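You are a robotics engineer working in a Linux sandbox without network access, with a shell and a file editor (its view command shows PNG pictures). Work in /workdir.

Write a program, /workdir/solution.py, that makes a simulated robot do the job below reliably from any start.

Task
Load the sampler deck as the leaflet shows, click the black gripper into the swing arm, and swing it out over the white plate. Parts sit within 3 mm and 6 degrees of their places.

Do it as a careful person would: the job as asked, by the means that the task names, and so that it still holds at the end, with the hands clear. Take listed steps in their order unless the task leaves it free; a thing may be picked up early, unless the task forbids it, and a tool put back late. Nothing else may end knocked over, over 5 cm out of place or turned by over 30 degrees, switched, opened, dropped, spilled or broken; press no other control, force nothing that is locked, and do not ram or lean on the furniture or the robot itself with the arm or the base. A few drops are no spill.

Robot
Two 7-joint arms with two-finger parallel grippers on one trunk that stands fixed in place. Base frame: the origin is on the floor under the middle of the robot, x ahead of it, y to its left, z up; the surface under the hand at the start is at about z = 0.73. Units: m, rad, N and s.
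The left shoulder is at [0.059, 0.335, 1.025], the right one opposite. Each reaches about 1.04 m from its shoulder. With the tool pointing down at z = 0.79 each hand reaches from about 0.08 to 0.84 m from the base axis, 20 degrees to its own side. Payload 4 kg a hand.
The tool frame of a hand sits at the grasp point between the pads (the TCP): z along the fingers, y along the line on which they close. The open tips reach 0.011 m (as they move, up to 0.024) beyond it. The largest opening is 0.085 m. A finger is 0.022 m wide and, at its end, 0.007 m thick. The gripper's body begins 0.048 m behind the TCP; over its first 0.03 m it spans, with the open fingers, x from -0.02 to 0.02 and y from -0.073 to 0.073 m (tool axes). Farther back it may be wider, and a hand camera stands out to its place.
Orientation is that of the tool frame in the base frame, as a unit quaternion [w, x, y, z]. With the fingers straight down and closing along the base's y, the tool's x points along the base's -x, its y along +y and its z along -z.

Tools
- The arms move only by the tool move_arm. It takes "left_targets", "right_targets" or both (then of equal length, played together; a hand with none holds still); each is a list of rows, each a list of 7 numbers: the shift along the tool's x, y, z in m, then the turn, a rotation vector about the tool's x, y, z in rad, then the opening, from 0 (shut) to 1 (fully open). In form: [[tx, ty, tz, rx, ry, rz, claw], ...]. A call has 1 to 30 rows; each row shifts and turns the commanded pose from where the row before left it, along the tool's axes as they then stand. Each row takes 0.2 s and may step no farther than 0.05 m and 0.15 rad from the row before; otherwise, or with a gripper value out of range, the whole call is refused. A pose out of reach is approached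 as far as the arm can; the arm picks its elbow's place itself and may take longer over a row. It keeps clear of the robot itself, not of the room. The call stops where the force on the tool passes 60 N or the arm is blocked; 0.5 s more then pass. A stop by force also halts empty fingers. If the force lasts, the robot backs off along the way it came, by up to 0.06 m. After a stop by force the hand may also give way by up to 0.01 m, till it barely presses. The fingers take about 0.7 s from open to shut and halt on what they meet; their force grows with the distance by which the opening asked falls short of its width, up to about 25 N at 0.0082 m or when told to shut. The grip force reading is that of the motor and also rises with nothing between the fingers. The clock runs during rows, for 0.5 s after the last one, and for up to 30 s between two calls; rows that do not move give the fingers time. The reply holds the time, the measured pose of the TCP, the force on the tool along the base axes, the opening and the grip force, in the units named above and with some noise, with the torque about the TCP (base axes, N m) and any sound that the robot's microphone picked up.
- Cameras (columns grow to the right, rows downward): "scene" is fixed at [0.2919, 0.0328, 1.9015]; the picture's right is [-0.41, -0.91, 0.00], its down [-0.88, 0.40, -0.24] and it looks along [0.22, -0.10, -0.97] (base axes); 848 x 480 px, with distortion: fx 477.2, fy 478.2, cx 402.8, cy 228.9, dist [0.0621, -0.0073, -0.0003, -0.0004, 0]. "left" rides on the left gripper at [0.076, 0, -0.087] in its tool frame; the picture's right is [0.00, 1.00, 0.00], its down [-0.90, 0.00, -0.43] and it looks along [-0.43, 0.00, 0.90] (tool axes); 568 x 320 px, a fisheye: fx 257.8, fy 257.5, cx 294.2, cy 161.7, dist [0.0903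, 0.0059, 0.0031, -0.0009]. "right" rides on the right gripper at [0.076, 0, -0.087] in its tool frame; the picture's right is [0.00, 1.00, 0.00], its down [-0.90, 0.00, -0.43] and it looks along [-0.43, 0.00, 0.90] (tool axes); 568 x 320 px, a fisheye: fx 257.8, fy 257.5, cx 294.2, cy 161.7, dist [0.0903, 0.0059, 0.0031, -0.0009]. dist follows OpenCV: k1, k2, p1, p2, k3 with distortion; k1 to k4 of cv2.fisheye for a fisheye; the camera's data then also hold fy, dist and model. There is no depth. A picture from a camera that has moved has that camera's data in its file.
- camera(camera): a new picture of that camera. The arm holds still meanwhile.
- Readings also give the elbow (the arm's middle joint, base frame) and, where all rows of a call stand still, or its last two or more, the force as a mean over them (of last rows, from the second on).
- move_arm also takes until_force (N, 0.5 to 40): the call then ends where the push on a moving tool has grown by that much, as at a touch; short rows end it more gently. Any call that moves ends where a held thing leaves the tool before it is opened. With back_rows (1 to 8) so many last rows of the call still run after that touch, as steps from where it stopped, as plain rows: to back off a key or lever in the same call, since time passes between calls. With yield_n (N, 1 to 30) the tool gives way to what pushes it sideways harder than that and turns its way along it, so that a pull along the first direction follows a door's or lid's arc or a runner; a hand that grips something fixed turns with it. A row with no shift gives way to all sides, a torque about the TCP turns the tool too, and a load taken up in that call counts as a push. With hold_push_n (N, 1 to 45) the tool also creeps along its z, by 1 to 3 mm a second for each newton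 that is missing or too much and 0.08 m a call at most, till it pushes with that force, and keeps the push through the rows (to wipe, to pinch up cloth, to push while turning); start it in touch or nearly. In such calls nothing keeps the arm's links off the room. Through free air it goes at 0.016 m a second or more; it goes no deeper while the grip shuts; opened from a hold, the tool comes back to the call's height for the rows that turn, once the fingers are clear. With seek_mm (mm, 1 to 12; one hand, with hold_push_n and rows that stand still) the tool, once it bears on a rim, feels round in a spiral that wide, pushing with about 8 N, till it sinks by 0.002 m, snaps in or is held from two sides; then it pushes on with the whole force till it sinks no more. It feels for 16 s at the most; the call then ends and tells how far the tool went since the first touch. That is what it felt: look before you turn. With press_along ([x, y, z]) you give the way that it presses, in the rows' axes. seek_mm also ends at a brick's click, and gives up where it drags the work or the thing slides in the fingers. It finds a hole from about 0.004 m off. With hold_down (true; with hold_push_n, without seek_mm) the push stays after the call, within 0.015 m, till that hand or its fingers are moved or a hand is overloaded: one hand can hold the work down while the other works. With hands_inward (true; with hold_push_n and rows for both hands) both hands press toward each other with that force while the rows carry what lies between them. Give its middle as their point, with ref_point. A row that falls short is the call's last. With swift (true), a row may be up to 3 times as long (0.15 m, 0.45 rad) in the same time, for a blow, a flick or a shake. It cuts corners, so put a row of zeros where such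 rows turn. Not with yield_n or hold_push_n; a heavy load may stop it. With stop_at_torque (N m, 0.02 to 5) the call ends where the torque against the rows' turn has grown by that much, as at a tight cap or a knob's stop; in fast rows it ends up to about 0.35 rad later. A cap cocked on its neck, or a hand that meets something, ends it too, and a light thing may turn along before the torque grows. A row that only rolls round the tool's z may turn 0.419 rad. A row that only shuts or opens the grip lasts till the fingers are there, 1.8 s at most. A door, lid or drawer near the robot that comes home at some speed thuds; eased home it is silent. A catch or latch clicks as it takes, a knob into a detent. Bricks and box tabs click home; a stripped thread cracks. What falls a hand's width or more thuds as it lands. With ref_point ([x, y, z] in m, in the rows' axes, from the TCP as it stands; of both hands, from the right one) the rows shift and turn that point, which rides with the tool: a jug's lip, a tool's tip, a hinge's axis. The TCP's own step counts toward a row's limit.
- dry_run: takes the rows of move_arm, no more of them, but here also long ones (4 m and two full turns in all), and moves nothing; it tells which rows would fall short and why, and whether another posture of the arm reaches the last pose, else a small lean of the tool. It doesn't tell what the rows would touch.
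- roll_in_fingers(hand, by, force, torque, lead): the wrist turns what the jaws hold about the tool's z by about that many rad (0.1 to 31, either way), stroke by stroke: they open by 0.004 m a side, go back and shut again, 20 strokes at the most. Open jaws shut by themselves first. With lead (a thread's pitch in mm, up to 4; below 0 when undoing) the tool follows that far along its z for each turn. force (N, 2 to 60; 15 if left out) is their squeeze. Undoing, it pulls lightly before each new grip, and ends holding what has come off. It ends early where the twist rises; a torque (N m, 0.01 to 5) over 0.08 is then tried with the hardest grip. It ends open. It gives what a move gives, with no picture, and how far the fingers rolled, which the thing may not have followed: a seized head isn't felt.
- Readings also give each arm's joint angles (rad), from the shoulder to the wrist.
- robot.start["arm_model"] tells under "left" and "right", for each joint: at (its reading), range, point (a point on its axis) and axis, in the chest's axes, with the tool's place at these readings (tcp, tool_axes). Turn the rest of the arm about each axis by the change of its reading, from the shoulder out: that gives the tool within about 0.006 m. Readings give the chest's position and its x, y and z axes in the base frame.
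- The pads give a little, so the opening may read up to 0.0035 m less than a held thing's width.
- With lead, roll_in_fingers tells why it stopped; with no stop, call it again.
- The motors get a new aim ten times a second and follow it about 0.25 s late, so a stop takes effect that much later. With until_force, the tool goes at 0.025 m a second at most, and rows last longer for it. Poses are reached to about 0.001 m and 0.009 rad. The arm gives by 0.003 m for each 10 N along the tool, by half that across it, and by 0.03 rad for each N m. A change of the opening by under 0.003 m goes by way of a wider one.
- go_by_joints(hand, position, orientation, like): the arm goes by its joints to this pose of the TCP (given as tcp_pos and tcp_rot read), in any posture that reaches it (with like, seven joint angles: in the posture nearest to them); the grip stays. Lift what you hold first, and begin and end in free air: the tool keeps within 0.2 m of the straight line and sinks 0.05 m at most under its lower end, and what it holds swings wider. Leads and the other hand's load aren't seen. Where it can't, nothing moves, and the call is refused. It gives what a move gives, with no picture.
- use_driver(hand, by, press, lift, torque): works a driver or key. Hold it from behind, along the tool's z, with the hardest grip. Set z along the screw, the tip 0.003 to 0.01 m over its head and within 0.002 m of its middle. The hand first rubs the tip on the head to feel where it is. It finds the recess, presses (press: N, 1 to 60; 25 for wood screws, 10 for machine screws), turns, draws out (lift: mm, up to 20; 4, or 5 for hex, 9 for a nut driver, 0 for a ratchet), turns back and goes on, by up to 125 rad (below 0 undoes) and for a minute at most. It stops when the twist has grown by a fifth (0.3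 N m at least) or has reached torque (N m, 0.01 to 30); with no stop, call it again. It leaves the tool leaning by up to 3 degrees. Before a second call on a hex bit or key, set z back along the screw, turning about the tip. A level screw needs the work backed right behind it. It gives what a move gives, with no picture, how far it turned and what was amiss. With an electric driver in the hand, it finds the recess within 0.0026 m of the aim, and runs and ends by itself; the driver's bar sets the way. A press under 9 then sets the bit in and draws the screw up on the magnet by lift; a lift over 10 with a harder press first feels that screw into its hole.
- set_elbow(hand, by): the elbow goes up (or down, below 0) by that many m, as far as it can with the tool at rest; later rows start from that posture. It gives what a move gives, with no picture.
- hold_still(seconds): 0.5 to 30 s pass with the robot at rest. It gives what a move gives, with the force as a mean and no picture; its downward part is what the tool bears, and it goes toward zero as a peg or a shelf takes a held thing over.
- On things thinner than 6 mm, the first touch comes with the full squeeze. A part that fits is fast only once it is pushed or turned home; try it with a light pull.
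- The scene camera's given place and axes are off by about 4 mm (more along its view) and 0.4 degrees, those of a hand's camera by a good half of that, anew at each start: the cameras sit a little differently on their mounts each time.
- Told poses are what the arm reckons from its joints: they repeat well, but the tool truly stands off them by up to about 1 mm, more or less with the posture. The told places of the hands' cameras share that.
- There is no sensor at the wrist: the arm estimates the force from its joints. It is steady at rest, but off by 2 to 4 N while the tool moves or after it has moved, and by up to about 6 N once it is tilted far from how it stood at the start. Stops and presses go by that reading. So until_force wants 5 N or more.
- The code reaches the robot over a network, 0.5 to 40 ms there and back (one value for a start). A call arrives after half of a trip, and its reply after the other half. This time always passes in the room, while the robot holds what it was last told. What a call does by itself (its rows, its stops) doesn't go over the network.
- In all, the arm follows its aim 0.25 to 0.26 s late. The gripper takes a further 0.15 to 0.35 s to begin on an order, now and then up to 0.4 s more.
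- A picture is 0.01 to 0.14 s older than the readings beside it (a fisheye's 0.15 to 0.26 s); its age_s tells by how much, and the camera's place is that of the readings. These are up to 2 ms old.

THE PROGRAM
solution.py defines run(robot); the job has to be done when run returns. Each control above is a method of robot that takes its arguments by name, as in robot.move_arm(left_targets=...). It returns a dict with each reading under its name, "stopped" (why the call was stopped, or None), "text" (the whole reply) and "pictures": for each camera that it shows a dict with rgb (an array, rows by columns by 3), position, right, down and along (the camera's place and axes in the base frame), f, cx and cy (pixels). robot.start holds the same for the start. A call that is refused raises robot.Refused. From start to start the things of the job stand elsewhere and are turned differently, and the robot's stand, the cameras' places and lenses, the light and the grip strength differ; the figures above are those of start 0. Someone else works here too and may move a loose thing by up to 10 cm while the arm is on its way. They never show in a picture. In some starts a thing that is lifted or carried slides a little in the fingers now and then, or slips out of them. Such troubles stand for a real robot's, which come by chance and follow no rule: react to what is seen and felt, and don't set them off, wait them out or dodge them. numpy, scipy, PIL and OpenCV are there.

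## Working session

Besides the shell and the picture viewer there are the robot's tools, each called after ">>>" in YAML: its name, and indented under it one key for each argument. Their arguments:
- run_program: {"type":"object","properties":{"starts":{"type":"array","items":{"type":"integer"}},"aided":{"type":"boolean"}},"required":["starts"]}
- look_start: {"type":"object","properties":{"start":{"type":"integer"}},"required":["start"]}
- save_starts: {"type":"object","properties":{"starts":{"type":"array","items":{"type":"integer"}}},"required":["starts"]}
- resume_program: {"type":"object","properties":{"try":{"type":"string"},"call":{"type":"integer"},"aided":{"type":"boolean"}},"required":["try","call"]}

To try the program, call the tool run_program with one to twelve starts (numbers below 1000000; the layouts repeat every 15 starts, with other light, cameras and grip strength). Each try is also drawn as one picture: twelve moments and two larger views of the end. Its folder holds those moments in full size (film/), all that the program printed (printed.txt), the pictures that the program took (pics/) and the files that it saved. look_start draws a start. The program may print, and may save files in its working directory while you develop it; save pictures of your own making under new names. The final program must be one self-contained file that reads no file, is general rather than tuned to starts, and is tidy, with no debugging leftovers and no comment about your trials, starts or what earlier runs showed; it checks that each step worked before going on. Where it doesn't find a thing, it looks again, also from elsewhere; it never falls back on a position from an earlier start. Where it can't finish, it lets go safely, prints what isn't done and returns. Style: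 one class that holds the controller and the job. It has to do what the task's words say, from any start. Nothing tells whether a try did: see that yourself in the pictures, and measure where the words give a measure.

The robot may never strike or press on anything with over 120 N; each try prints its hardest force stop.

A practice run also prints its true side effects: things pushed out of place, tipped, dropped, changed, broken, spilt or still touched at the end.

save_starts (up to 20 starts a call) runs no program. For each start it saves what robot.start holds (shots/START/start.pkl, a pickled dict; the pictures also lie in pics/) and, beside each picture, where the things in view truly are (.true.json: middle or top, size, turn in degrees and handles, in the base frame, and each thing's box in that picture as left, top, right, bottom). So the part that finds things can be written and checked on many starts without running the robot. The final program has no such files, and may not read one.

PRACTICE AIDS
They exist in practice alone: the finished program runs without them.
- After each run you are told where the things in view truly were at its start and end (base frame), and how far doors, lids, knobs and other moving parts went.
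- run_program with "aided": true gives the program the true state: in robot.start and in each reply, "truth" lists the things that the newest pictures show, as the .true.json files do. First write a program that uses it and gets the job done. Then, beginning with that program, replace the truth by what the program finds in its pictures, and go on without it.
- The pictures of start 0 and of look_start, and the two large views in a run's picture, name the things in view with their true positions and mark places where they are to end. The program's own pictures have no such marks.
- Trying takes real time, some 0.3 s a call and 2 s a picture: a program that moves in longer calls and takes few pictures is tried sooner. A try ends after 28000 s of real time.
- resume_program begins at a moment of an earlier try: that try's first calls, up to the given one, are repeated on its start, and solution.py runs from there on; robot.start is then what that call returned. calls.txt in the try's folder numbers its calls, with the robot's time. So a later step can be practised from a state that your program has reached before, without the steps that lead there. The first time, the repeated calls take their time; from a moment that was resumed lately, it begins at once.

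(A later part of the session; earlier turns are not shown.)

```bash
cd /workdir && cat src/55_job.py
```

```text
    # ------------------------------------------------------------ handling a part

    def take(self, name, plan):
        """Goes to a part, looks at it once more from close by, grips it and lifts it."""
        part, hand, pose = PARTS[name], plan.hand, self.poses[name]
        self.park(OTHER[hand])
        self.opening[hand] = plan.take.opening
        self.travel(hand, hand_station(hand, backed(pose @ plan.take.turn @ plan.hold)))
        view = self.look(hand)
        fit = fit_close(view, part, pose, self.solids(name, "deck"))
        self.log("take", name, fit, pose)
        if fit.merit < FOUND or self.notice_strays(view):
            raise Setback("things are not where they were")
        self.poses[name] = fit.pose
        tool = fit.pose @ plan.take.turn @ plan.hold
        self.move({hand: [self.station_for(hand, backed(tool, 0.055))]}, step=0.01)
        if not self.press(hand, self.station_for(hand, tool), 0.005):
            raise Setback("the fingers met something")
        self.set_fingers(hand, 0)
        self.log("grip", name)
        if abs(self.reply[hand + "_opening"] - plan.grip.width + 0.0005) > 0.0035:
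            raise Setback("the grip has the wrong width")
        view = self.look(hand)
        fit = fit_gripped(view, part, plan.grip, plan.hold, self.poses[name] @ plan.take.turn)
        self.log("held", name, fit, view.tool @ inverse(plan.hold), view.tool)
        if fit.merit < FAINT / 2:
            raise Setback("it is not in the fingers as it should be")
        self.load = Record(name=name, part=part, hand=hand, grip=plan.grip, hold=fit.hold, first_hold=fit.hold,
                           merit=fit.merit, may_turn=not part.round)
        del self.poses[name]
        self.lift(HOVER + (part.depth if pose[2, 3] > TABLE + 0.005 else 0.007))

    def lift(self, height):
        hand = self.load.hand
        self.move({hand: [shifted(self.station[hand], (0, 0, height))]}, step=0.012)
        self.check_grip()

    def gripping(self):
        return self.load and self.reply[self.load.hand + "_opening"] > self.load.grip.width - 0.005

    def check_grip(self):
        if not self.gripping():
            raise Setback("it slipped out of the fingers")

    def look_at_load(self):
        """Sees how the load sits in the fingers and the tool stands to the deck; returns the correction of poses."""
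        load = self.load
        self.check_grip()
        view = self.look(load.hand)
        fit = follow_held(view, load)
        self.log("held", load.name, fit, view.tool @ inverse(load.hold), view.tool)
        if fit.merit < 0.35 * load.merit:
            raise Setback("it is not seen in the fingers")
        load.hold = fit.hold
        return self.register(view, placed_solids(load.part.model, fit.pose))

    def carry(self, goal, leave):
        """Brings the load over a goal and lines it up; returns the station that seats it and the way to leave it."""
        load, hand = self.load, self.load.hand
        up = (0, 0, load.part.depth + HOVER)
        tool = goal @ leave.turn @ load.hold
        for _ in range(5):
            hover = hand_station(hand, moved(tool, up))
            if np.linalg.norm(hover - self.station[hand]) > 0.3 or np.linalg.norm((hover - self.station[hand])[:2]) > 0.02:
                self.travel(hand, hover)
            else:
                self.move({hand: [hover]}, SETTLE, 0.01)
            planned = load.hold
            correction = self.look_at_load()
            if pose_distance(planned, load.hold) > 0.006 and crowding([goal @ leave.turn @ load.hold], leave.opening,
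                                                                      self.solids() + [TABLE_TOP]) == np.inf:
                leave = best_end(load.part, [goal], load.hold, load.grip.width, self.solids() + [TABLE_TOP], [hand]).get(hand)
                if not leave:
                    raise Setback("it has turned too far in the fingers")
            tool = inverse(correction) @ goal @ leave.turn @ load.hold
            change = hand_station(hand, moved(tool, up)) - self.station[hand]
            self.log("align", load.name, change, correction, Record(tool=self.tool(hand)))
            if np.linalg.norm(change[:2]) < 0.004 and change[2] < HOVER - 0.004 and np.linalg.norm(change[3:]) < 0.03:
                return self.station_for(hand, tool), leave
        raise Setback("it does not stay still in the fingers")

    def lower(self, station, goal):
        """Lowers the load to its seat; tells whether it went in rather than stopping on a rim."""
        load, hand = self.load, self.load.hand
        sunk = np.clip((load.hold - load.first_hold)[2, 3], 0, 0.01)
        self.move({hand: [shifted(station, (0, 0, load.part.depth + 0.005))]}, 2, 0.01)
        self.press(hand, shifted(station, (0, 0, -0.001 - sunk)), 0.002)
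        self.log("seat", load.name, self.station[hand] - station)
        if self.station[hand][2] - station[2] < load.part.slack and load.part.base != "swing arm":
            return True
        self.move({hand: []}, still=SETTLE)
        pose = self.look_at_load() @ self.tool(hand) @ inverse(load.hold)
        excess = (apply(pose, load.part.points) - apply(goal, load.part.points))[:, 2].max()
        self.log("note", "above seat", excess)
        return excess < load.part.slack

    def click_in(self):
        """Presses the gripper's peg home with the finger tips, harder each time, till the catch is heard to take."""
        plan = plan_press(self.poses["black gripper"], self.solids("black gripper"), self.handicap)
        if not plan:
            raise Setback("it can't be pressed")
        hand = plan.hand
        self.park(OTHER[hand])
        self.set_fingers(hand, 0)
        self.travel(hand, hand_station(hand, backed(plan.tool, 0.05)))
        tool = inverse(self.register(self.look(hand), self.solids("deck", "swing arm", *self.seated))) @ plan.tool
        self.move({hand: [self.station_for(hand, moved(tool, (0, 0, 0.008)))]}, step=0.01)
        for force in (15, 15, 22):
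            if "snap" not in self.heard:
                self.move({hand: [self.station_for(hand, moved(tool, (0, 0, -0.012)))]}, step=0.002, until_force=force)
                self.log("grip", "click")
        self.draw_back(hand)
        return hand

    def put(self, goal, leave, final):
        """Carries the load to a goal and leaves it there; after a jam it tries again a little to the side."""
        load = self.load
        for go in range(len(NUDGES)):
            station, leave = self.carry(goal, leave)
            nudge = 0.0012 * level_axes(self.tool(load.hand)[:3, 1])[:, :2] @ NUDGES[self.jams % len(NUDGES)]
            self.heard = ""
            if self.lower(shifted(station, nudge), goal @ leave.turn):
                self.poses[load.name] = goal
                self.let_go(load.hand, leave.opening)
                return
            self.jams += final
            self.lift(max(station[2] + load.part.depth + HOVER - self.station[load.hand][2], 0))
            if final and go > 0 and pose_distance(load.hold, load.first_hold) > 0.004:
                break
        raise Setback("it jams")

    def put_aside(self):
        """Stands the load on a free spot of the table; failing that, lowers it where it is till it touches."""
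        load, hand = self.load, self.load.hand
        spots = free_spots(load.part, self.poses["deck"], self.solids(), yaws=range(0, 360, 45))
        leave = best_end(load.part, spots, load.hold, load.grip.width, self.solids() + [TABLE_TOP], [hand]).get(hand)
        with suppress(Setback):
            if leave:
                self.lift(load.part.depth)
                load.may_turn = True
                self.put(leave.pose, leave, False)
        if self.gripping():
            self.press(hand, np.r_[self.station[hand][:2], TABLE + 0.026, self.station[hand][3:]], 0.003)

    def withdraw(self, hand):
        """Leaves a hand empty and clear of the work after a setback; returns where it was."""
        if self.gripping():
            self.put_aside()
        last = self.station[hand][:3]
        self.let_go(hand, self.opening[hand] or min(max(self.reply[hand + "_opening"] + 0.012, 0.03), OPEN))
        return last

    def in_place(self, name, views):
        """Tells whether the pictures show a part on its place."""
        part, goal = PARTS[name], self.goal(name)
        others = self.solids(name, "deck", "plate cover")
        fit = fit_resting(views, part, goal, others, 0.02)
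        self.log("inspect", name, fit, goal)
        if fit.merit < FAINT or misplacement(part, fit.pose, goal) > SEATED:
            return False
        self.poses[name] = fit_pose(views, part.model, goal, (0.001, 0.001, 0, 0, 0, 0.01 * (not part.round)), (3, 1.5), others).pose
        return True

    def transfer(self, name, plan):
        """Carries out a plan for a part; tells whether the part is then seen on its place."""
        self.take(name, plan)
        self.put(plan.leave.pose, plan.leave, plan.final)
        if not plan.final:
            return False
        hand = plan.hand if self.is_fast(name) else self.click_in()
        view = self.look(hand)
        self.register(view, placed_solids(PARTS[name].model, self.goal(name)))
        if not self.in_place(name, [view]):
            raise Setback("it is not seen on its place")
        self.notice_strays(view)
        return True

    def is_fast(self, name):
        """Tells whether a part that was just put on its place needs no click or has made it."""
        return PARTS[name].base != "swing arm" or "snap" in self.heard

    def plan_for(self, name, aside=False):
        """The next transfer of a part on its way to its place or, if it is to go aside, to a free spot."""
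        part, start, deck, solids = PARTS[name], self.poses[name], self.poses["deck"], self.solids(name)
        if not stands(start):
            return plan_raising(part, start, deck, solids, self.handicap)
        if aside:
            spots = free_spots(part, deck, self.solids())
            return best_transfer(part, start, spots, solids + [TABLE_TOP], self.handicap)
        return plan_transfer(part, start, self.goal(name), deck, solids, self.handicap)

    def carry_out(self, name, plan):
        """Tries a transfer and, if that goes wrong, finds the part again; tells whether it is on its place."""
        last = self.poses[name][:3, 3]
        if plan.hand:
            self.log("plan", name, plan)
            try:
                return self.transfer(name, plan)
            except Setback as setback:
                self.log("note", name, "SETBACK", setback)
                last = self.withdraw(plan.hand)
        self.find_again(name, self.poses[name][:3, 3] if name in self.poses else last)
        if misplacement(PARTS[name], self.poses[name], self.goal(name)) > SEATED:
            return False
        self.poses[name] = facing(PARTS[name], self.poses[name], self.goal(name))
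        return True

    def make_room(self, name):
        """Moves a loose part that is close to another one out of the way; tells whether there was such a part."""
        outline = apply(self.poses[name], PARTS[name].points)
        near = {other: gaps(outline, placed_solids(PARTS[other].model, self.poses[other]), 0.07).min()
                for other in PARTS if other != name and other not in self.seated}
        for other in sorted(near, key=near.get):
            plan = near[other] < 0.07 and self.plan_for(other, aside=True)
            if plan and plan.hand:
                self.carry_out(other, plan)
                return True
        return False

    def bring(self, name):
        """One go at bringing a part to its place, or to a spot on the way; tells whether it is fast on its place."""
        while self.strays:
            self.find_again(self.strays[0], self.poses[self.strays[0]][:3, 3])
        plan = self.plan_for(name)
        if not plan.hand and self.make_room(name):
            return False
        return self.carry_out(name, plan) and self.is_fast(name)

    def install(self, name):
        self.handicap, self.jams = {hand: 0.0 for hand in SIDE}, 0
        if not any(self.bring(name) for _ in range(9)):
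            raise Unfinished(f"the {name} would not go to its place")
        self.seated.append(name)

    # ------------------------------------------------------------ the steps

    def misplaced_parts(self):
        """Looks the deck over; returns the seated parts that are not on their places."""
        views = self.look_around(self.on_deck((-0.01, -0.02, 0.04)))
        self.find_swing_arm(views)
        for view in views:
            self.register(view)
        good = [name for name in self.seated if self.in_place(name, views)]
        good += [PARTS[name].base for name in good]
        return [name for name in self.seated if name not in good]

    def load_deck(self):
        for name in PARTS:
            if PARTS[name].base == "swing arm":
                self.put_right()
            self.install(name)

    def put_right(self):
        for name in self.misplaced_parts():
            self.seated.remove(name)
            self.find_again(name, self.goal(name)[:3, 3])
            if misplacement(PARTS[name], self.poses[name], self.goal(name)) > SEATED:
                self.install(name)
            else:
                self.poses[name] = facing(PARTS[name], self.poses[name], self.goal(name))
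                self.seated.append(name)

    def swing_left(self):
        """The angle by which the swing arm has yet to turn to stand over the plate."""
        return wrap(heading(self.poses["deck"]) + np.pi - heading(self.poses["swing arm"]))

    def swing(self):
        """Takes the swing arm by its beam and leads it round to its stop."""
        arm, angle = self.poses["swing arm"], self.swing_left()
        carried = scene([(MODELS[name], self.poses[name]) for name in ("swing arm", "black gripper")]).solids
        plan = plan_swing(arm, angle - 0.015, self.solids("swing arm", "black gripper"), carried, self.handicap)
        if plan.cost == np.inf:
            raise Unfinished("the swing arm can't be gripped")
        hand = plan.hand
        self.log("note", "swing", plan.cost, hand)
        try:
            self.park(OTHER[hand])
            self.opening[hand] = BEAM_OPENING
            self.travel(hand, within_reach(hand, hand_station(hand, backed(plan.poses[0]))))
            back = inverse(self.register(self.look(hand)))
            stations = [hand_station(hand, back @ pose) for pose in plan.poses]
            if not self.press(hand, stations[0], 0.005):
                raise Setback("the fingers met something")
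            self.set_fingers(hand, 0)
            self.log("grip", "swing")
            if abs(self.reply[hand + "_opening"] - BEAM_GRIPS[0].width) < 0.004:
                self.move({hand: stations[1:]}, 2, until_force=25)
                self.log("grip", "swing")
                self.poses["swing arm"] = self.tool(hand) @ inverse(back @ plan.poses[0]) @ arm
                self.poses["black gripper"] = self.goal("black gripper")
        except Setback as setback:
            self.log("note", "swing", "SETBACK", setback)
        self.let_go(hand, BEAM_OPENING)

    def swing_out(self):
        """Swings the arm over the plate and looks everything over."""
        for _ in range(3):
            self.swing()
            misplaced = self.misplaced_parts()
            self.log("note", "swing left", np.degrees(self.swing_left()))
            if misplaced:
                self.seated = [name for name in self.seated if name not in misplaced]
                raise Unfinished("parts have left their places")
            if abs(self.swing_left()) < AT_STOP:
                return
        raise Unfinished("the swing arm would not go over the plate")

    def finish(self):
        """Lets go of what is still held and takes both hands clear."""
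        with suppress(Setback, self.robot.Refused):
            if self.load:
                self.withdraw(self.load.hand)
        with suppress(self.robot.Refused):
            if "deck" in self.poses:
                self.park_both()

    def run(self):
        try:
            self.find_all()
            self.load_deck()
            self.swing_out()
            print("The deck is loaded and the gripper is swung out over the plate.")
        except (Unfinished, Setback, self.robot.Refused) as trouble:
            left = [name for name in PARTS if name not in self.seated]
            if "swing arm" not in self.poses or abs(self.swing_left()) >= AT_STOP:
                left.append("swinging the arm out")
            print(f"Stopped: {trouble}. Not done: {', '.join(left)}.")
        self.finish()

    def log(self, *a):
        pass


def run(robot):
    DeckLoader(robot).run()
```

```bash
cd /workdir && cat src/10_geom.py src/15_arm.py src/20_models.py src/25_parts.py
```

```text
# ---------------------------------------------------------------- geometry

def unit(v):
    return v / (np.linalg.norm(v, axis=-1, keepdims=True) + 1e-12)


def turning(vector):
    """The rotation matrix of a rotation vector."""
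    return cv2.Rodrigues(np.array(vector, float))[0]


def turn_of(pose):
    """The rotation vector of a pose."""
    return Rotation.from_matrix(pose[:3, :3]).as_rotvec()


def frame(position=(0, 0, 0), rotation=(0, 0, 0)):
    """A 4 x 4 pose from a position and a rotation vector or matrix."""
    pose = np.eye(4)
    pose[:3, :3] = rotation if np.ndim(rotation) == 2 else turning(rotation)
    pose[:3, 3] = position
    return pose


def flat(x, y, z=0.0, yaw=0.0):
    return frame((x, y, z), (0, 0, yaw))


def moved(pose, shift):
    return frame(pose[:3, 3] + shift, pose[:3, :3])


def apply(pose, points):
    return np.asarray(points, float) @ pose[:3, :3].T + pose[:3, 3]


def heading(pose):
    return np.arctan2(pose[1, 0], pose[0, 0])


def level_axes(across):
    """Axes with y along a line on which fingers close, x level and z upward."""
    x = unit(np.cross(across, (0, 0, 1)))
    return np.c_[x, across, np.cross(x, across)]


def pose_distance(a, b):
    """How far two poses are apart, with a turn counted by its sweep at 0.1 m."""
    return np.linalg.norm((a - b)[:3, 3]) + 0.1 * np.linalg.norm(turn_of(inverse(a) @ b))


def wrap(angle, period=2 * np.pi):
    return (angle + period / 2) % period - period / 2


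def rectangle(dx, dy, x=0.0, y=0.0):
    return np.array([[1, -1], [1, 1], [-1, 1], [-1, -1]]) * (dx / 2, dy / 2) + (x, y)


def bevelled(dx, dy, bevel):
    """A rectangle with its corners cut off."""
    return np.stack([rectangle(dx, dy) - np.sign(rectangle(dx, dy)) * np.array(cuts) * bevel
                     for cuts in ([(1, 0), (0, 1)] * 2, [(0, 1), (1, 0)] * 2)], 1).reshape(-1, 2)


def circle(diameter, x=0.0, y=0.0, corners=24):
    angle = np.arange(corners) * 2 * np.pi / corners
    radius = diameter / (1 + np.cos(np.pi / corners))
    return radius * np.c_[np.cos(angle), np.sin(angle)] + (x, y)


def sample_edges(start, end, face_a, face_b, crease, inner, tone):
    """Points along edges; a row holds point, tangent, both faces' normals, a point inside, crease, tone."""
    rows = []
    for a, b, fa, fb, sharp in zip(start, end, face_a, face_b, crease):
        count = max(1, int(np.linalg.norm(b - a) / 0.0037))
        for t in (np.arange(count) + 0.5) / count:
            rows.append([*(a + t * (b - a)), *unit(b - a), *fa, *fb, *inner, sharp, tone])
    return np.array(rows)


def prism(outline, low, high, pose=np.eye(4), tone=0, creases=True):
    """A convex solid over a counterclockwise outline; tone 1: darker than its ground, -1: brighter."""
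    count = len(outline)
    bottom, top = (apply(pose, np.c_[outline, np.full(count, z)]) for z in (low, high))
    up = np.tile(pose[:3, 2], (count, 1))
    walls = unit(np.cross(np.roll(top, -1, 0) - top, up))
    before = np.roll(walls, 1, 0)
    corners = np.r_[bottom, top]
    edges = sample_edges(np.r_[bottom, top, bottom], np.r_[np.roll(bottom, -1, 0), np.roll(top, -1, 0), top],
                         np.r_[walls, walls, walls], np.r_[-up, up, before],
                         np.r_[np.ones(2 * count), (walls * before).sum(1) < 0.8] * creases, corners.mean(0), tone)
    normals = np.r_[walls, up[:1], -up[:1]]
    planes = np.c_[normals, -(normals * np.r_[top, top[:1], bottom[:1]]).sum(1)]
    return Record(edges=edges, planes=planes, corners=corners)


def mark(outline, height, pose=np.eye(4), tone=0):
    """A figure on a face: a hole, a screw head, the inside of a rim."""
    line = apply(pose, np.c_[outline, np.full(len(outline), height)])
    up = np.tile(pose[:3, 2], (len(line), 1))
    edges = sample_edges(line, np.roll(line, -1, 0), up, up, np.ones(len(line)), line.mean(0), tone)
    return Record(edges=edges, planes=None, corners=line)


def unseen(solid, below=np.inf):
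    """A solid that takes up room but shows no edges below some height."""
    return Record(edges=solid.edges[solid.edges[:, 2] > below], planes=solid.planes, corners=solid.corners)


def shape(*pieces):
    """Solids and marks joined to one rigid thing."""
    solids = [piece for piece in pieces if piece.planes is not None]
    return Record(edges=np.concatenate([piece.edges for piece in pieces]),
                  solids=[piece for piece in solids if np.ptp(piece.corners, axis=0).min() > 0.0065],
                  corners=np.concatenate([piece.corners for piece in solids or pieces]))


def placed_solids(model, pose):
    back = inverse(pose)
    return [Record(planes=solid.planes @ back, corners=apply(pose, solid.corners)) for solid in model.solids]


def scene(things):
    """Pairs of a shape and its pose, joined to one shape in the base frame."""
    edges = [np.c_[apply(pose, model.edges[:, :3]), (model.edges[:, 3:12].reshape(-1, 3) @ pose[:3, :3].T).reshape(-1, 9),
                   apply(pose, model.edges[:, 12:15]), model.edges[:, 15:]] for model, pose in things]
    return Record(edges=np.concatenate(edges), solids=[solid for thing in things for solid in placed_solids(*thing)])


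def gaps(points, solids, limit):
    """For each solid that comes within the limit of the points, how near it comes (below 0: they meet)."""
    low, high = points.min(0), points.max(0)
    result = []
    for solid in solids:
        begin, end = solid.corners.min(0) - limit, solid.corners.max(0) + limit
        if (begin < high).all() and (end > low).all():
            near = points[((points > begin) & (points < end)).all(1)]
            if len(near):
                result.append((near @ solid.planes[:, :3].T + solid.planes[:, 3]).max(1).min())
    return np.array([*result, limit]).clip(None, limit)


def hidden(points, eye, solids, skin=0.0004):
    """Which of the points lie behind one of the solids as seen from the eye."""
    result = np.zeros(len(points), bool)
    for solid in solids:
        depth = points @ solid.planes[:, :3].T + solid.planes[:, 3] + skin
        rate = (eye - points) @ solid.planes[:, :3].T
        cross = -depth / np.where(np.abs(rate) < 1e-9, 1e-9, rate)
        enter = np.where(rate < 0, cross, 0).max(1).clip(0)
        leave = np.where(rate >= 0, cross, 1).min(1).clip(None, 1)
        result |= enter < leave
    return result




# ---------------------------------------------------------------- the arms
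# A station is a tool pose as [x, y, z, yaw, lean toward x, lean toward y]. The yaw counts on past half a turn, as
# the wrist does; at 0 the hand's camera stands toward the robot.

SIDE = {"left": 1, "right": -1}
OTHER = {"left": "right", "right": "left"}
DOWN = np.diag([-1.0, 1.0, -1.0])
BONES = (0.421, 0.314)


def station_pose(station):
    return frame(station[:3], turning((station[5], -station[4], 0)) @ turning((0, 0, station[3])) @ DOWN)


def pose_station(pose, near_yaw):
    along = pose[:3, 2]
    lean = unit(along[:2]) * np.arccos(np.clip(-along[2], -1, 1))
    yaw = heading(turning((-lean[1], lean[0], 0)) @ pose[:3, :3] @ DOWN)
    return np.array([*pose[:3, 3], near_yaw + wrap(yaw - near_yaw), *lean])


def told_tool(reply, hand):
    w, x, y, z = reply[hand + "_tcp_rot"]
    return frame(reply[hand + "_tcp_pos"], Rotation.from_quat([x, y, z, w]).as_matrix())


def shifted(station, shift):
    return station + np.r_[shift, 0, 0, 0]


def arm_span(hand, station):
    """The line from the shoulder to the wrist."""
    return apply(station_pose(station), (0, 0, -0.31)) - (0.059, 0.335 * SIDE[hand], 1.025)


def posture(hand, station):
    """The arm with its elbow on top: its length, the upper arm's rise, the wrist's bend downward and its twist."""
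    span = arm_span(hand, station)
    length, azimuth = np.linalg.norm(span), np.arctan2(span[1], span[0])
    rise, fall = (np.arccos(np.clip((a * a + length ** 2 - b * b) / (2 * a * length), -1, 1)) for a, b in (BONES, BONES[::-1]))
    elevation = np.arcsin(span[2] / length)
    forearm = turning((0, 0, azimuth)) @ turning((0, np.pi / 2 - elevation + fall, 0))
    x, y, z = forearm.T @ station_pose(station)[:3, :3]
    twist = station[3] - azimuth
    twist += wrap(np.arctan2(-z[1], -z[0]) - twist)
    return Record(length=length, rise=np.degrees(elevation + rise), bend=np.degrees(np.arctan2(x[2], z[2])),
                  twist=np.degrees(SIDE[hand] * twist), elbow=1.025 + BONES[0] * np.sin(elevation + rise))


def strain(hand, station):
    """How near a station is to the arm's limits and singular postures: 0 at ease, over 1 out of reach."""
    arm = posture(hand, station)
    to_other_shoulder = np.linalg.norm(arm_span(OTHER[hand], station))
    return max(0, (arm.length - 0.66) / 0.06, (0.33 - arm.length) / 0.06, (arm.rise - 72) / 10, (22 - arm.bend) / 16,
               (arm.bend - 95) / 15, (50 - arm.twist) / 40, (arm.twist - 290) / 45, (0.42 - to_other_shoulder) / 0.1)


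def within_reach(hand, station):
    """The station, drawn toward the shoulder or pushed from it as far as the arm demands."""
    span = arm_span(hand, station)
    outward = np.r_[unit(span[:2]), 0]
    station = shifted(station, -max(np.linalg.norm(span[:2]) - np.sqrt(0.72 ** 2 - span[2] ** 2), 0) * outward)
    while posture(hand, station).rise > 81.5:
        station = shifted(station, 0.01 * outward)
    return station


def viewpoint(hand, target, distance, yaw, lean_x=0.0, lean_y=0.0):
    """The station from which the hand's camera looks at a point; angles in degrees."""
    station = np.r_[target, np.radians([yaw, lean_x, lean_y])]
    station[:3] = apply(station_pose(station), np.array([0.43, 0, -0.903]) * distance - (0.076, 0, -0.087))
    return within_reach(hand, station)


def interpolate(stations, step=0.047, turn=0.13):
    """Evenly spaced stations along a path, without its first."""
    result = []
    for a, b in zip(stations, stations[1:]):
        size = max(np.linalg.norm((b - a)[:3]) / step, np.linalg.norm((b - a)[3:]) / turn)
        result += list(np.linspace(a, b, int(np.ceil(size - 0.002)) + 1)[1:])
    return result or [stations[-1]]


def tool_rows(stations, opening):
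    """The rows of move_arm that lead from the first station through the others."""
    poses = [station_pose(station) for station in stations]
    steps = [inverse(a) @ b for a, b in zip(poses, poses[1:])]
    return [np.r_[step[:3, 3], turn_of(step), min(opening / OPEN, 1)].tolist() for step in steps]


# ---------------------------------------------------------------- the robot's hand

def tip_reach(opening):
    """How far the finger tips stand beyond the TCP at an opening."""
    return np.sqrt(0.057 ** 2 - (opening / 2 - 0.0045) ** 2) - 0.0322


def finger_outlines(opening):
    """Corner points of the convex pieces of the gripper, in the tool frame."""
    inner, tip = opening / 2, tip_reach(opening)
    sections = [(0.012, [(inner, tip), (inner + 0.008, tip), (inner, tip - 0.039), (inner + 0.008, tip - 0.039)]),
                (0.009, [(inner + 0.007, tip - 0.002), (inner + 0.015, tip - 0.008), (inner + 0.015, tip - 0.04),
                         (inner + 0.007, tip - 0.04)]),
                (0.020, [(inner + 0.002, tip - 0.040), (inner + 0.012, tip - 0.037), (0.022, -0.085), (0.004, -0.08)]),
                (0.015, [(inner + 0.01, tip - 0.04), (inner + 0.033, tip - 0.044), (0.07, -0.085), (0.02, -0.085)])]
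    pieces = [np.array([(x, side * y, z) for y, z in outline for x in (-half, half)])
              for half, outline in sections for side in (-1, 1)]
    return pieces + [np.array([(x, y, z) for x in (-0.02, 0.02) for y in (-0.04, 0.04) for z in (-0.062, -0.085)])]


@lru_cache
def hand_points(opening):
    """Points all over the gripper, its camera and the wrist, in the tool frame."""
    def box(xs, half, zs):
        return np.array([(x, y, z) for x in xs for y in (-half, half) for z in zs])

    pieces = finger_outlines(opening) + [box((-0.056, -0.03), 0.016, (-0.078, -0.13)), box((0.063, 0.1), 0.013, (-0.08, -0.12)),
                                         box((0.035, 0.084), 0.045, (-0.123, -0.175))]
    points = [np.linspace(a, b, int(np.linalg.norm(a - b) / 0.009) + 2) for piece in pieces for a, b in combinations(piece, 2)]
    points += [np.c_[circle(0.08 if z > -0.25 else 0.1), np.full(24, z)] for z in np.arange(-0.088, -0.36, -0.016)]
    points = np.concatenate(points)
    return points[np.unique((points / (0.006, 0.004, 0.006)).round(), axis=0, return_index=True)[1]]


# ---------------------------------------------------------------- the things of the job
# Each thing has its origin under its middle and its long side along x. Places are given in the deck's frame.

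DECK_SIZE = np.array([0.210, 0.350])
DECK_TOP = 0.012
PIVOT = (0.080, -0.115)
SLOT_X = -0.030
SLOTS = {"tip rack": (0.135, 0.100, 0.050), "tube block": (0.066, 0.112, 0.034), "blue trough": (0.010, 0.100, 0.028),
         "orange trough": (-0.042, 0.100, 0.028), "assay plate": (-0.115, 0.108, 0.054)}
RINGS = {"waste cup": (0.072, 0.125, 0.053), "dye vial": (0.072, 0.040, 0.037)}
SOCKET = (0.074, 0, 0.130)
PEG = (0.036, 0, 0.081)
PEG_ARM_TOP = 0.0877
YIELDING_SIDE = -0.0005  # the peg is aimed a little to the side to which the swing arm can give way


def deck_shape():
    pieces = [prism(rectangle(*DECK_SIZE), 0, DECK_TOP)]
    profile = np.array([(0, 0), (0.004, 0), (0.004, 0.0057), (0.002, 0.0057), (0, 0.003)])
    for y, length, width in SLOTS.values():
        for side in (1, -1):
            stops = [(side * (length / 2 + 0.001), 0, np.pi * (side < 0), 0.58 * width)]
            stops += [(end * (length / 2 - 0.012), side * (width / 2 + 0.001), side * np.pi / 2, 0.013) for end in (1, -1)]
            for dx, dy, yaw, span in stops:
                pose = flat(SLOT_X + dx, y + dy, DECK_TOP, yaw) @ frame(rotation=(np.pi / 2, 0, 0))
                pieces.append(prism(profile, -span / 2, span / 2, pose, tone=1, creases=False))
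    for x, y, diameter in RINGS.values():
        pieces.append(prism(circle(diameter, x, y), DECK_TOP, DECK_TOP + 0.007, tone=1, creases=False))
    return shape(*pieces, prism(circle(0.034, *PIVOT), DECK_TOP, 0.106, creases=False))


def holes(columns, rows, pitch_x, pitch_y, diameter, height, corners=8):
    return [mark(circle(diameter, (i - (columns - 1) / 2) * pitch_x, (j - (rows - 1) / 2) * pitch_y, corners), height, tone=1)
            for i in range(columns) for j in range(rows)]


def leaflet_shape(width):
    """A card that leans back, with its foot along y and the wedge under it."""
    across = frame(rotation=(np.pi / 2, 0, 0))
    lean = frame(rotation=(0, np.radians(-58), 0))
    wedge = prism(np.array([(0, 0), (0.193, 0), (0.166, 0.265)]), -width / 2, width / 2, across)
    card = mark(rectangle(0.311, width, 0.1565), 0, lean, tone=-1)
    return Record(edges=card.edges, solids=[wedge], corners=wedge.corners)


def block(x_range, y_range, height):
    middle, size = np.mean([x_range, y_range], 1), np.ptp([x_range, y_range], axis=1)
    return shape(prism(rectangle(*size, *middle), 0, height)), np.eye(4)


DECK = deck_shape()
LEAFLET = leaflet_shape(0.42)
TABLE_TOP = prism(rectangle(3, 3), TABLE - 0.1, TABLE)
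SWING_ARM = shape(prism(circle(0.038), 0.106, 0.134), prism(rectangle(0.044, 0.022, 0.04), 0.109, 0.128, creases=False),
                  prism(rectangle(0.0245, 0.0245, SOCKET[0]), 0.107, SOCKET[2]),
                  mark(rectangle(0.012, 0.012, SOCKET[0]), SOCKET[2], tone=1))
FIXTURES = [(shape(prism(rectangle(0.044, 0.044), 0, 0.007), prism(rectangle(0.025, 0.025), 0, 0.091)), flat(-0.09, -0.235)),
            block((0.145, 0.185), (0.219, 0.351), 0.024), block((-0.228, -0.142), (0.465, 0.7), 0.12),
            block((-0.14, -0.02), (0.525, 0.7), 0.12), block((-0.1, 0.09), (-0.57, -0.435), 0.03),
            block((-0.08, 0.09), (-0.7, -0.57), 0.08), block((0.39, 0.5), (-0.8, 0.8), 0.3),
            (LEAFLET, flat(0.105, 0.715)), (LEAFLET, flat(0.165, -0.68))]


def grip(width, middle, floor, turn=0, cost=0.0, along=0.0, leans=LEANS):
    """A way to hold a part: across a width, aimed at a point in it, with the finger tips kept above a floor."""
    return Record(width=width, aim=flat(along, 0, middle, np.radians(turn)), depth=middle - floor, cost=cost,
                  leans=np.radians(leans))


def long_grips(width, length, middle, floor, high_floor):
    """Grips across a long part: best deep and in its middle, at need shallow or toward an end."""
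    return [grip(width, middle + (level - floor) / 2, level, 0, shallow + 3 * abs(share), share * (length / 2 - 0.01))
            for level, shallow in ((floor, 0), (high_floor, 2.5)) for share in (0, 0.5, -0.5, 1, -1)]


def handle(width, axis, z, x=0.0):
    """A place at which a toppled part can be gripped along one of its axes."""
    return Record(width=width, axis=np.eye(3)[axis], point=np.array([x, 0, z]))


def box_handles(length, width, height):
    return [handle(size, axis, height / 2, end * (length / 2 - 0.018))
            for axis, size in ((1, width), (2, height)) for end in (0, 1, -1)]


def part(pieces, grips, handles, place, turns=(0, 180), hue=None, saturation=0.25, base="deck", depth=0.007,
         slack=0.003):
    """A loose thing of the job.

    Its place is given in the frame of its base, where it sinks by depth into what guides it; it may be let go
    within slack above that. It looks the same at each of the turns about its axis. Hue and least saturation are
    those of its last piece.
    """
    model = shape(*pieces)
    body = pieces[-1].corners
    return Record(model=model, grips=grips, handles=handles, place=place, turns=np.radians(turns), round=len(turns) > 2,
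                  hue=hue, saturation=saturation, base=base, depth=depth, slack=slack,
                  core=body.mean(0) + 0.6 * (body - body.mean(0)), points=np.r_[model.corners, model.edges[::3, :3]])


def slot(name):
    return flat(SLOT_X, SLOTS[name][0], DECK_TOP)


def trough(name, hue):
    return part([mark(bevelled(0.094, 0.0223, 0.0012), 0.0426, tone=1),
                 prism(bevelled(0.099, 0.0276, 0.002), 0.001, 0.0426, creases=False)],
                long_grips(0.028, 0.100, 0.028, 0.014, 0.031), box_handles(0.100, 0.028, 0.043), slot(name), hue=hue)


def tube(hole, hue):
    return part([prism(circle(0.016), 0.0018, 0.054, creases=False), prism(circle(0.018), 0.054, 0.0648)],
                [grip(0.018, 0.059, 0.044), grip(0.018, 0.060, 0.055, cost=2, leans=LEANS[:5])],
                [handle(0.016, 0, 0.034), handle(0.065, 2, 0.0325)],
                flat(0.027 * hole, 0, 0.004), ALL_ROUND, hue, base="tube block", depth=0.026, slack=0.017)


ALL_ROUND = range(0, 360, 15)
PARTS = {
    "waste cup": part([mark(circle(0.0374), 0.055, tone=1), prism(circle(0.044), 0, 0.055)],
                      [grip(0.044, 0.040, 0.026), grip(0.044, 0.050, 0.043, cost=2, leans=LEANS[:7])],
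                      [handle(0.044, 0, 0.030), handle(0.055, 2, 0.0275)],
                      flat(*RINGS["waste cup"][:2], DECK_TOP), ALL_ROUND, 44),
    "dye vial": part([prism(circle(0.021), 0.0485, 0.0615, creases=False),
                      unseen(prism(circle(0.0272), 0, 0.041, creases=False), 0.022)],
                     [grip(0.028, 0.032, 0.020), grip(0.021, 0.055, 0.043, cost=0.3)],
                     [handle(0.028, 0, 0.027), handle(0.062, 2, 0.031)],
                     flat(*RINGS["dye vial"][:2], DECK_TOP), ALL_ROUND, 20, 0.12),
    "tube block": part([*holes(4, 1, 0.027, 0, 0.0164, 0.030, 16), prism(rectangle(0.112, 0.034), 0.0005, 0.030)],
                       long_grips(0.034, 0.112, 0.020, 0.008, 0.020), box_handles(0.112, 0.034, 0.030),
                       slot("tube block")),
    "blue trough": trough("blue trough", 222),
    "orange trough": trough("orange trough", 24),
    "tip rack": part([*holes(10, 4, 0.009, 0.009, 0.0039, 0.055, 6), prism(rectangle(0.095, 0.045), 0.040, 0.0426),
                      unseen(prism(rectangle(0.087, 0.033), 0.040, 0.0545)), prism(rectangle(0.099, 0.049), 0, 0.040)],
                     long_grips(0.050, 0.100, 0.029, 0.017, 0.031), box_handles(0.100, 0.050, 0.055), slot("tip rack")),
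    "purple tube": tube(1.5, 269),
    "green tube": tube(0.5, 137),
    "yellow tube": tube(-0.5, 48),
    "red tube": tube(-1.5, 2),
    "assay plate": part([*holes(8, 4, 0.0125, 0.0115, 0.007, 0.0178), prism(rectangle(0.1083, 0.0543), 0.001, 0.0178)],
                        long_grips(0.054, 0.108, 0.011, 0.0035, 0.0136), box_handles(0.108, 0.054, 0.018),
                        slot("assay plate")),
    "plate cover": part([prism(rectangle(0.0306, 0.0072), 0.0085, 0.0208),
                         prism(bevelled(0.1134, 0.0595, 0.0017), 0.0006, 0.0085, creases=False)],
                        [grip(0.008, 0.017, 0.0115), grip(0.032, 0.017, 0.0115, 90, 1.0),
                         *(grip(0.059, 0.006, 0.002, 0, 1.5 + 64 * abs(along), along)
                           for along in (0.023, -0.023, 0.046, -0.046))],
                        [], flat(0, 0, 0.0102), hue=206, saturation=0.05, base="assay plate"),
    "black gripper": part([*(mark(circle(0.007, x, 0, 8), 0.105, tone=-1) for x in (-0.009, 0.009)),
                           *(prism(rectangle(0.014, 0.004, 0, y), 0, 0.032) for y in (-0.032, 0.032)),
                           prism(rectangle(0.020, 0.0696), 0.032, 0.0395),
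                           prism(rectangle(0.031, 0.022, 0.0315), PEG[2], PEG_ARM_TOP),
                           prism(rectangle(0.0114, 0.0114, PEG[0]), 0.065, PEG[2]), prism(rectangle(0.0324, 0.0324), 0.040, 0.104)],
                          [grip(0.034, 0.084, 0.068), grip(0.034, 0.084, 0.068, 180, 1.5),
                           grip(0.034, 0.098, 0.091, 90, 1.0), grip(0.034, 0.098, 0.091, 270, 1.0)],
                          [handle(0.034, 0, 0.046), handle(0.034, 1, 0.062), handle(0.034, 1, 0.084)],
                          flat(SOCKET[0] + PEG[0], YIELDING_SIDE, SOCKET[2] - PEG[2], np.pi), (0,), base="swing arm",
                          depth=0.016, slack=0.005),
}
MODELS = {"deck": DECK, "leaflet": LEAFLET, "swing arm": SWING_ARM, **{name: part.model for name, part in PARTS.items()}}
BEAM_GRIPS = [grip(0.023, 0.119, 0.108, turn, along=0.042) for turn in (0, 180)]
BEAM_OPENING = 0.04
SEARCH_ORDER = ("waste cup", "blue trough", "orange trough", "tip rack", "assay plate", "black gripper", "tube block",
                "purple tube", "green tube", "yellow tube", "red tube", "dye vial", "plate cover")
```

```bash
cd /workdir && cat src/30_vision.py src/35_search.py
```

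```text
# ---------------------------------------------------------------- pictures

def make_view(picture, hand=None, tool=None, opening=OPEN):
    """A picture with its camera; told is the camera's pose as reported, pose the one after calibration."""
    u, _, v = np.linalg.svd(np.c_[picture["right"], picture["down"], picture["along"]])
    told = frame(picture["position"], u @ v)
    view = Record(hand=hand, tool=tool, told=told, pose=told, fisheye=picture["model"] == "fisheye",
                  focal=np.array([picture["f"], picture["fy"]]), centre=np.array([picture["cx"], picture["cy"]]),
                  dist=np.array(picture["dist"], float), rgb=np.asarray(picture["rgb"], np.uint8))
    view.image = cv2.GaussianBlur(view.rgb.astype(np.float32), (0, 0), 0.6)
    blind = (cv2.blur(view.rgb.max(2), (5, 5)) < 3).astype(np.uint8)
    if hand:
        for piece in finger_outlines(opening):
            pixels = project(view, apply(tool, piece)).round().astype(np.int32)
            cv2.fillConvexPoly(blind, cv2.convexHull(pixels), 1)
    blind[[0, -1]] = 1
    blind[:, [0, -1]] = 1
    view.clear = cv2.dilate(blind, np.ones((7, 7), np.uint8)) == 0
    return view


def project(view, points, pose=None):
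    pose = view.pose if pose is None else pose
    q = (np.asarray(points, float) - pose[:3, 3]) @ pose[:3, :3]
    radius = np.hypot(q[..., 0], q[..., 1]) + 1e-12
    angle = np.minimum(np.arctan2(radius, q[..., 2]), 1.5)
    k = view.dist
    if view.fisheye:
        s = angle * angle
        bent = angle * (1 + s * (k[0] + s * (k[1] + s * (k[2] + s * k[3]))))
    else:
        slope = np.minimum(np.tan(angle), 1.6)
        bent = slope * (1 + slope ** 2 * (k[0] + slope ** 2 * k[1]))
    return q[..., :2] * (bent / radius)[..., None] * view.focal + view.centre


def in_sight(view, pixels):
    height, width = view.clear.shape
    column = np.clip(pixels[..., 0].round(), 0, width - 1).astype(int)
    row = np.clip(pixels[..., 1].round(), 0, height - 1).astype(int)
    return view.clear[row, column]


def lookup(image, pixels):
    """The image's values at sub-pixel places, given as rows of places."""
    pixels = pixels.astype(np.float32)
    return cv2.remap(image, pixels[..., 0], pixels[..., 1], cv2.INTER_LINEAR, borderMode=cv2.BORDER_REPLICATE)


def unobstructed(view, points, solids):
    """Which of the points none of the solids hides."""
    eye = view.pose[:3, 3]
    low, high = np.r_[points, [eye]].min(0), np.r_[points, [eye]].max(0)
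    between = [solid for solid in solids if (solid.corners.min(0) < high).all() and (solid.corners.max(0) > low).all()]
    return ~hidden(points, eye, between, -0.001)


def match_edges(view, model, pose, reach, others=()):
    """For each visible point on the model's edges, the picture's edge within reach pixels across it."""
    eye = apply(inverse(pose), view.pose[:3, 3])
    rows = model.edges
    sight = unit(eye - rows[:, :3])
    front_a, front_b = (rows[:, 6:9] * sight).sum(1) > 0, (rows[:, 9:12] * sight).sum(1) > 0
    index = np.flatnonzero(np.where(rows[:, 15] > 0, front_a | front_b, front_a ^ front_b))
    index = index[in_sight(view, project(view, apply(pose, rows[index, :3])))]
    index = index[~hidden(rows[index, :3], eye, model.solids)]
    index = index[unobstructed(view, apply(pose, rows[index, :3]), others)]
    if len(index) < 4:
        return None
    rows = rows[index]
    pixels = project(view, apply(pose, rows[:, :3]))
    along = unit(project(view, apply(pose, rows[:, :3] + 1e-3 * rows[:, 3:6])) - pixels)
    across = along[:, ::-1] * (1, -1)
    across *= np.where(((project(view, apply(pose, rows[:, 12:15])) - pixels) * across).sum(1) > 0, -1, 1)[:, None]
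    steps = np.arange(-int(2 * reach) - 2, int(2 * reach) + 3) / 2
    line = pixels[:, None] + steps[:, None] * across[:, None]
    profile = sum(lookup(view.image, line + shift * along[:, None]) for shift in (-1, 0, 1)) / 3
    slope = (profile[:, 2:] - profile[:, :-2]) / (profile[:, 1:-1].mean(2, keepdims=True) + 60) * 180
    strength = np.linalg.norm(slope, axis=2) * (slope.sum(2) * rows[:, 16:17] >= 0)
    before, here, after = strength[:, :-2], strength[:, 1:-1], strength[:, 2:]
    steps = steps[2:-2]
    merit = np.sqrt(here) * (here >= before) * (here > after) * np.exp(-(steps / reach) ** 2)
    each, best = np.arange(len(rows)), merit.argmax(1)
    before, here, after = before[each, best], here[each, best], after[each, best]
    offset = steps[best] + 0.25 * np.clip((after - before) / (2 * here - before - after + 1e-6), -1, 1)
    weight = np.clip((here - 3) / 12, 0, 1) * (merit[each, best] > 0)
    return Record(view=view, index=index, points=rows[:, :3], across=across, offset=offset, weight=weight,
                  target=pixels + offset[:, None] * across)


def edge_errors(match, pose, camera=None):
    return ((project(match.view, apply(pose, match.points), camera) - match.target) * match.across).sum(1)


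def robust_solve(errors, weight, start, sigma, scale, rounds=3):
    """Least squares that discounts errors over scale pixels; sigma is each unknown's prior spread about 0."""
    x = start.copy()
    for _ in range(rounds):
        error = errors(x)
        slopes = np.array([(errors(x + 1e-5 * step) - error) / 1e-5 for step in np.eye(len(x))]).T
        trust = weight / (1 + (error / scale) ** 2) ** 2 / PIXEL_NOISE ** 2
        normal = slopes.T @ (slopes * trust[:, None]) + np.diag(sigma ** -2.0)
        x -= np.linalg.solve(normal, slopes.T @ (trust * error) + x / sigma ** 2)
    return x


def fit_pose(views, model, pose, freedom, reaches=(6, 4, 2.5, 1.5), others=(), axes=None):
    """Moves a model till its edges lie on the pictures' edges.

    freedom is how far it may be off along and about each of the axes (0: held); these are the base's
    axes through the model's origin unless given. The result tells the share of edges that agree.
    """
    axes = frame(pose[:3, 3]) if axes is None else axes
    local = inverse(axes) @ pose
    sigma = np.array(freedom, float)
    free = sigma > 0

    def posed(x):
        full = np.zeros(6)
        full[free] = x
        return axes @ frame(full[:3], full[3:]) @ local

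    def errors(x):
        trial = posed(x)
        return np.concatenate([edge_errors(match, trial) for match in matches])

    x = np.zeros(free.sum())
    for reach in reaches:
        matches = [m for m in (match_edges(view, model, posed(x), reach, others) for view in views) if m]
        if not matches:
            return Record(pose=pose, agreement=0.0, count=0)
        weight = np.concatenate([match.weight for match in matches])
        x = robust_solve(errors, weight, x, sigma[free], 0.6 * reach)
    return Record(pose=posed(x), agreement=float(np.mean(weight * np.exp(-(errors(x) / 0.9) ** 2))), count=len(weight))




def edge_directions(views, xs, ys, height):
    """The pictures' edges laid on a level grid, as complex numbers of twice their direction, averaged."""
    points = np.stack([*np.meshgrid(xs, ys), np.full((len(ys), len(xs)), height)], -1)
    total, seen = np.zeros(points.shape[:2], complex), np.zeros(points.shape[:2])
    for view in views:
        pixels = project(view, points)
        sight = view.pose[:3, 3] - points
        weight = in_sight(view, pixels) * (unit(sight)[..., 2].clip(0) * 0.3 / np.linalg.norm(sight, axis=-1)) ** 2
        level = np.log(lookup(view.image, pixels) + 40)
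        slope = cv2.Sobel(level, -1, 1, 0) + 1j * cv2.Sobel(level, -1, 0, 1)
        doubled = (slope ** 2).sum(2)
        total += weight * doubled / (np.abs(doubled) + 0.25)
        seen += weight
    return total / (seen + 0.15)


def search(views, model, rest, centre, span, yaws, count, cell=0.002):
    """Poses on the table, best first, where the pictures show edges like the model's seen from above."""
    xs, ys = (np.arange(c - s, c + s, cell) for c, s in zip(centre, span))
    rows = model.edges
    up = rest[2, :3]
    front_a, front_b = rows[:, 6:9] @ up > 0.01, rows[:, 9:12] @ up > 0.01
    rows = rows[np.where(rows[:, 15] > 0, front_a | front_b, front_a ^ front_b) & (np.abs(rows[:, 3:6] @ up) < 0.3)]
    rows = rows[~hidden(rows[:, :3], 10 * up, model.solids)]
    points, tangents = apply(rest, rows[:, :3]), rows[:, 3:6] @ rest[:3, :3].T
    places, normals = points[:, 0] + 1j * points[:, 1], 1j * tangents[:, 0] - tangents[:, 1]
    levels = (points[:, 2] / 0.004).round()
    layers = [levels == level for level in np.unique(levels) if np.mean(levels == level) > 0.08]
    size = [cv2.getOptimalDFTSize(len(axis) + int(np.abs(places).max() / cell)) for axis in (ys, xs)]
    blur = np.exp(-12 * (np.fft.fftfreq(size[0])[:, None] ** 2 + np.fft.fftfreq(size[1]) ** 2))
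    spectra = [fft2(edge_directions(views, xs, ys, TABLE + points[layer, 2].mean()), size) * blur for layer in layers]
    scores = []
    for yaw in yaws:
        turned = places * np.exp(1j * yaw) / cell
        product = 0
        for layer, spectrum in zip(layers, spectra):
            kernel = np.zeros(size, np.complex64)
            np.add.at(kernel, (turned[layer].imag.round().astype(int), turned[layer].real.round().astype(int)),
                      (normals[layer] * np.exp(1j * yaw)) ** 2)
            product = product + spectrum * fft2(kernel).conj()
        scores.append(ifft2(product).real[:len(ys), :len(xs)] / len(places))
    best, which = np.max(scores, 0).astype(np.float32), np.argmax(scores, 0)
    peaks = np.argwhere((best == cv2.dilate(best, np.ones((7, 7), np.uint8))) & (best > 0.04))
    peaks = sorted(peaks, key=lambda peak: -best[tuple(peak)])[:count]
    return [Record(pose=flat(xs[j], ys[i], TABLE, yaws[which[i, j]]) @ rest, score=best[i, j]) for i, j in peaks]


def white_balance(views, points):
    """The colour cast of a camera, taken from the grey table at the given points."""
    pixels = [project(view, points) for view in views]
    colours = np.concatenate([lookup(view.image, p[None])[0][in_sight(view, p)] for view, p in zip(views, pixels)])
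    return np.median(colours / colours.mean(1, keepdims=True), 0)


def colour_share(views, part, pose, others=()):
    """How much of a part's painted piece has the part's hue in the pictures; what glare has paled counts half."""
    if part.hue is None:
        return 1.0
    points = apply(pose, part.core)
    others = [*others, *placed_solids(part.model, pose)[:-1]]
    matches = []
    for view in views:
        pixels = project(view, points)
        colours = np.float32(lookup(view.image, pixels[None]) / view.white / 255)
        hue, saturation, value = cv2.cvtColor(colours, cv2.COLOR_RGB2HSV)[0].T
        paled = (value > 0.85) & (saturation > 0.04)
        alike = (np.abs(wrap(hue - part.hue, 360)) < 17) * np.where(saturation > part.saturation, 1, paled / 2)
        matches += list(alike[in_sight(view, pixels) & unobstructed(view, points, others)])
    return (sum(matches) + 1) / (len(matches) + 2)


def nearest_views(views, pose, count=4):
    views = [view for view in views if in_sight(view, project(view, pose[:3, 3] + 0.02 * CORNERS)).any()]
    return sorted(views, key=lambda view: np.linalg.norm(view.pose[:3, 3] - pose[:3, 3]))[:count]


def judged(views, part, fit, others):
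    """Adds the merit of a part's fit: how well its edges and its colour agree, and how much of it shows."""
    fit.merit = fit.agreement * colour_share(views, part, fit.pose, others) ** 0.5 * min(fit.count / 25, 1)
    return fit


def best_of(fits):
    return max(fits, key=lambda fit: fit.merit, default=Record(merit=0.0))


def has_room(part, pose, solids):
    """Tells whether a part could be at a pose without reaching into other things."""
    core, outline = (gaps(apply(pose, points), solids, 0.001).min() for points in (part.core, part.points))
    return core > 0 and outline > -0.005


def locate(views, part, centre, span, others, rest=np.eye(4)):
    """The best fit of a part that rests on the table within span of the centre, clear of the other solids."""
    alike = len(part.turns) if abs(rest[2, 2]) > 0.99 else 1
    yaws = [0] if alike > 2 else np.radians(np.arange(0, 360 / alike, 4))
    fits = []
    for guess in search(views, part.model, rest, centre, span, yaws, 40):
        near = nearest_views(views, guess.pose)
        if has_room(part, guess.pose, others) and colour_share(near, part, guess.pose, others) > 0.3:
            fit = fit_pose(near, part.model, guess.pose, (0.004, 0.004, 0, 0, 0, 0.05 * (len(yaws) > 1)), (3, 2, 1.5), others)
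            fits.append(judged(near, part, fit, others))
        if len(fits) == 5:
            break
    return best_of(fits)


def fit_close(view, part, pose, others):
    """Fits a part that rests within a few millimetres of a pose."""
    freedom = (0.003, 0.003, 0, 0, 0, 0.03 * (not part.round or not stands(pose)))
    fits = (fit_pose([view], part.model, flat(*shift) @ pose, freedom, (4, 2.5, 1.5), others) for shift in 0.0025 * NUDGES[:5])
    return best_of(judged([view], part, fit, others) for fit in fits)


def is_gone(view, part, pose, others):
    """Tells whether a picture shows a place clearly, and no part there."""
    points = apply(pose, part.points)
    shown = np.mean(in_sight(view, project(view, points)) & unobstructed(view, points, others))
    near = np.linalg.norm((pose - view.pose)[:3, 3]) < 0.42
    return near and shown > 0.7 and fit_close(view, part, pose, others).merit < FAINT


def fit_held(view, part, grip, hold, freedom, reaches, drop=0.0, pitch=0.0):
    """Fits a part that is in the fingers, after it has sunk and turned there by so much.

    hold is the tool's pose in the part's frame. freedom is given along and about these axes: level across the
    fingers, the line on which they close, upward.
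    """
    pose = view.tool @ inverse(hold)
    axes = frame((pose @ grip.aim)[:3, 3], level_axes(view.tool[:3, 1]))
    pose = axes @ frame((0, 0, -drop), (0, pitch, 0)) @ inverse(axes) @ pose
    fit = judged([view], part, fit_pose([view], part.model, pose, freedom, reaches, axes=axes), ())
    fit.hold = inverse(fit.pose) @ view.tool
    return fit


def fit_gripped(view, part, grip, hold, pose):
    """Fits a part that the fingers have just centred where it rests at a pose; hold is the grip as it was planned."""
    miss = inverse(pose @ hold) @ view.tool
    hold = hold @ frame(miss[:3, 3] * (1, 0, 1), turn_of(miss) * (0, 1, 0))
    return fit_held(view, part, grip, hold, (0.0015, 0.001, 0.0006, 0.004, 0.007, 0.006), (4, 2.5, 1.5))


def follow_held(view, load):
    """Fits a carried part anew: as it sat before, unless the picture speaks clearly for a slide in the fingers."""
    def slid(drop, pitch=0.0):
        freedom = (0.0008, 0.0003, 0.001, 0.002, 0.018, 0.002) if pitch else (0.0002, 0.0003, 0.0004, 0.003, 0.002, 0.003)
        return fit_held(view, load.part, load.grip, load.hold, freedom, (4 if pitch else 2.5, 1.5), drop, pitch)

    best = slid(0)
    sunk = best_of(slid(drop) for drop in np.arange(0.0015, 0.027, 0.0012))
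    if sunk.merit > best.merit + 0.1:
        best = sunk
    if load.may_turn and best.merit < 0.85 * load.merit:
        turned = best_of(slid(drop, side * pitch) for drop in (0, 0.003, 0.006, 0.01, 0.014)
                         for pitch in (0.04, 0.08, 0.13, 0.19, 0.26, 0.35, 0.45) for side in (1, -1))
        if turned.merit > 1.3 * best.merit:
            best = turned
    return best


def fit_resting(views, part, pose, others, tilt=0.03):
    """Fits a part near a pose, free to lie a little high or aslant."""
    yaw = tilt * (not part.round or not stands(pose))
    return judged(views, part, fit_pose(views, part.model, pose, (0.002, 0.002, 0.002, tilt, tilt, yaw), (5, 3, 1.5), others), others)


def resting_ways(part):
    """Poses in which a part can rest on a level ground, upright first; its weight is taken to lie in its middle."""
    middle = part.points.mean(0)
    if part.round:
        ups = [(0, 1, 0), (0, 0, -1)]
    else:
        planes = ConvexHull(part.model.corners).equations
        feet = middle - (planes @ np.r_[middle, 1])[:, None] * planes[:, :3]
        ups = -planes[(feet @ planes[:, :3].T + planes[:, 3]).max(1) < 1e-6, :3]
    rests = [np.eye(4)]
    for up in ups:
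        if all((rest @ flat(0, 0, 0, turn))[2, :3] @ up < 0.98 for rest in rests for turn in part.turns):
            axis = unit(np.cross(up, (0, 0, 1))) if up[2] > -0.999 else np.eye(3)[0]
            pose = frame(rotation=axis * np.arccos(np.clip(up[2], -1, 1)))
            rests.append(moved(pose, -np.r_[apply(pose, middle)[:2], apply(pose, part.model.corners)[:, 2].min()]))
    return rests


def stands(pose):
    return pose[2, 2] > 0.9


def facing(part, pose, goal):
    """Of the poses in which a part looks the same, the one nearest to the goal."""
    turn = heading(inverse(pose) @ goal)
    return pose @ flat(0, 0, 0, turn - (0 if part.round else wrap(turn, 2 * np.pi / len(part.turns))))


def misplacement(part, pose, goal):
    """How far the farthest corner of a part is from where it belongs."""
    return np.linalg.norm(apply(facing(part, pose, goal), part.points) - apply(goal, part.points), axis=1).max()
```

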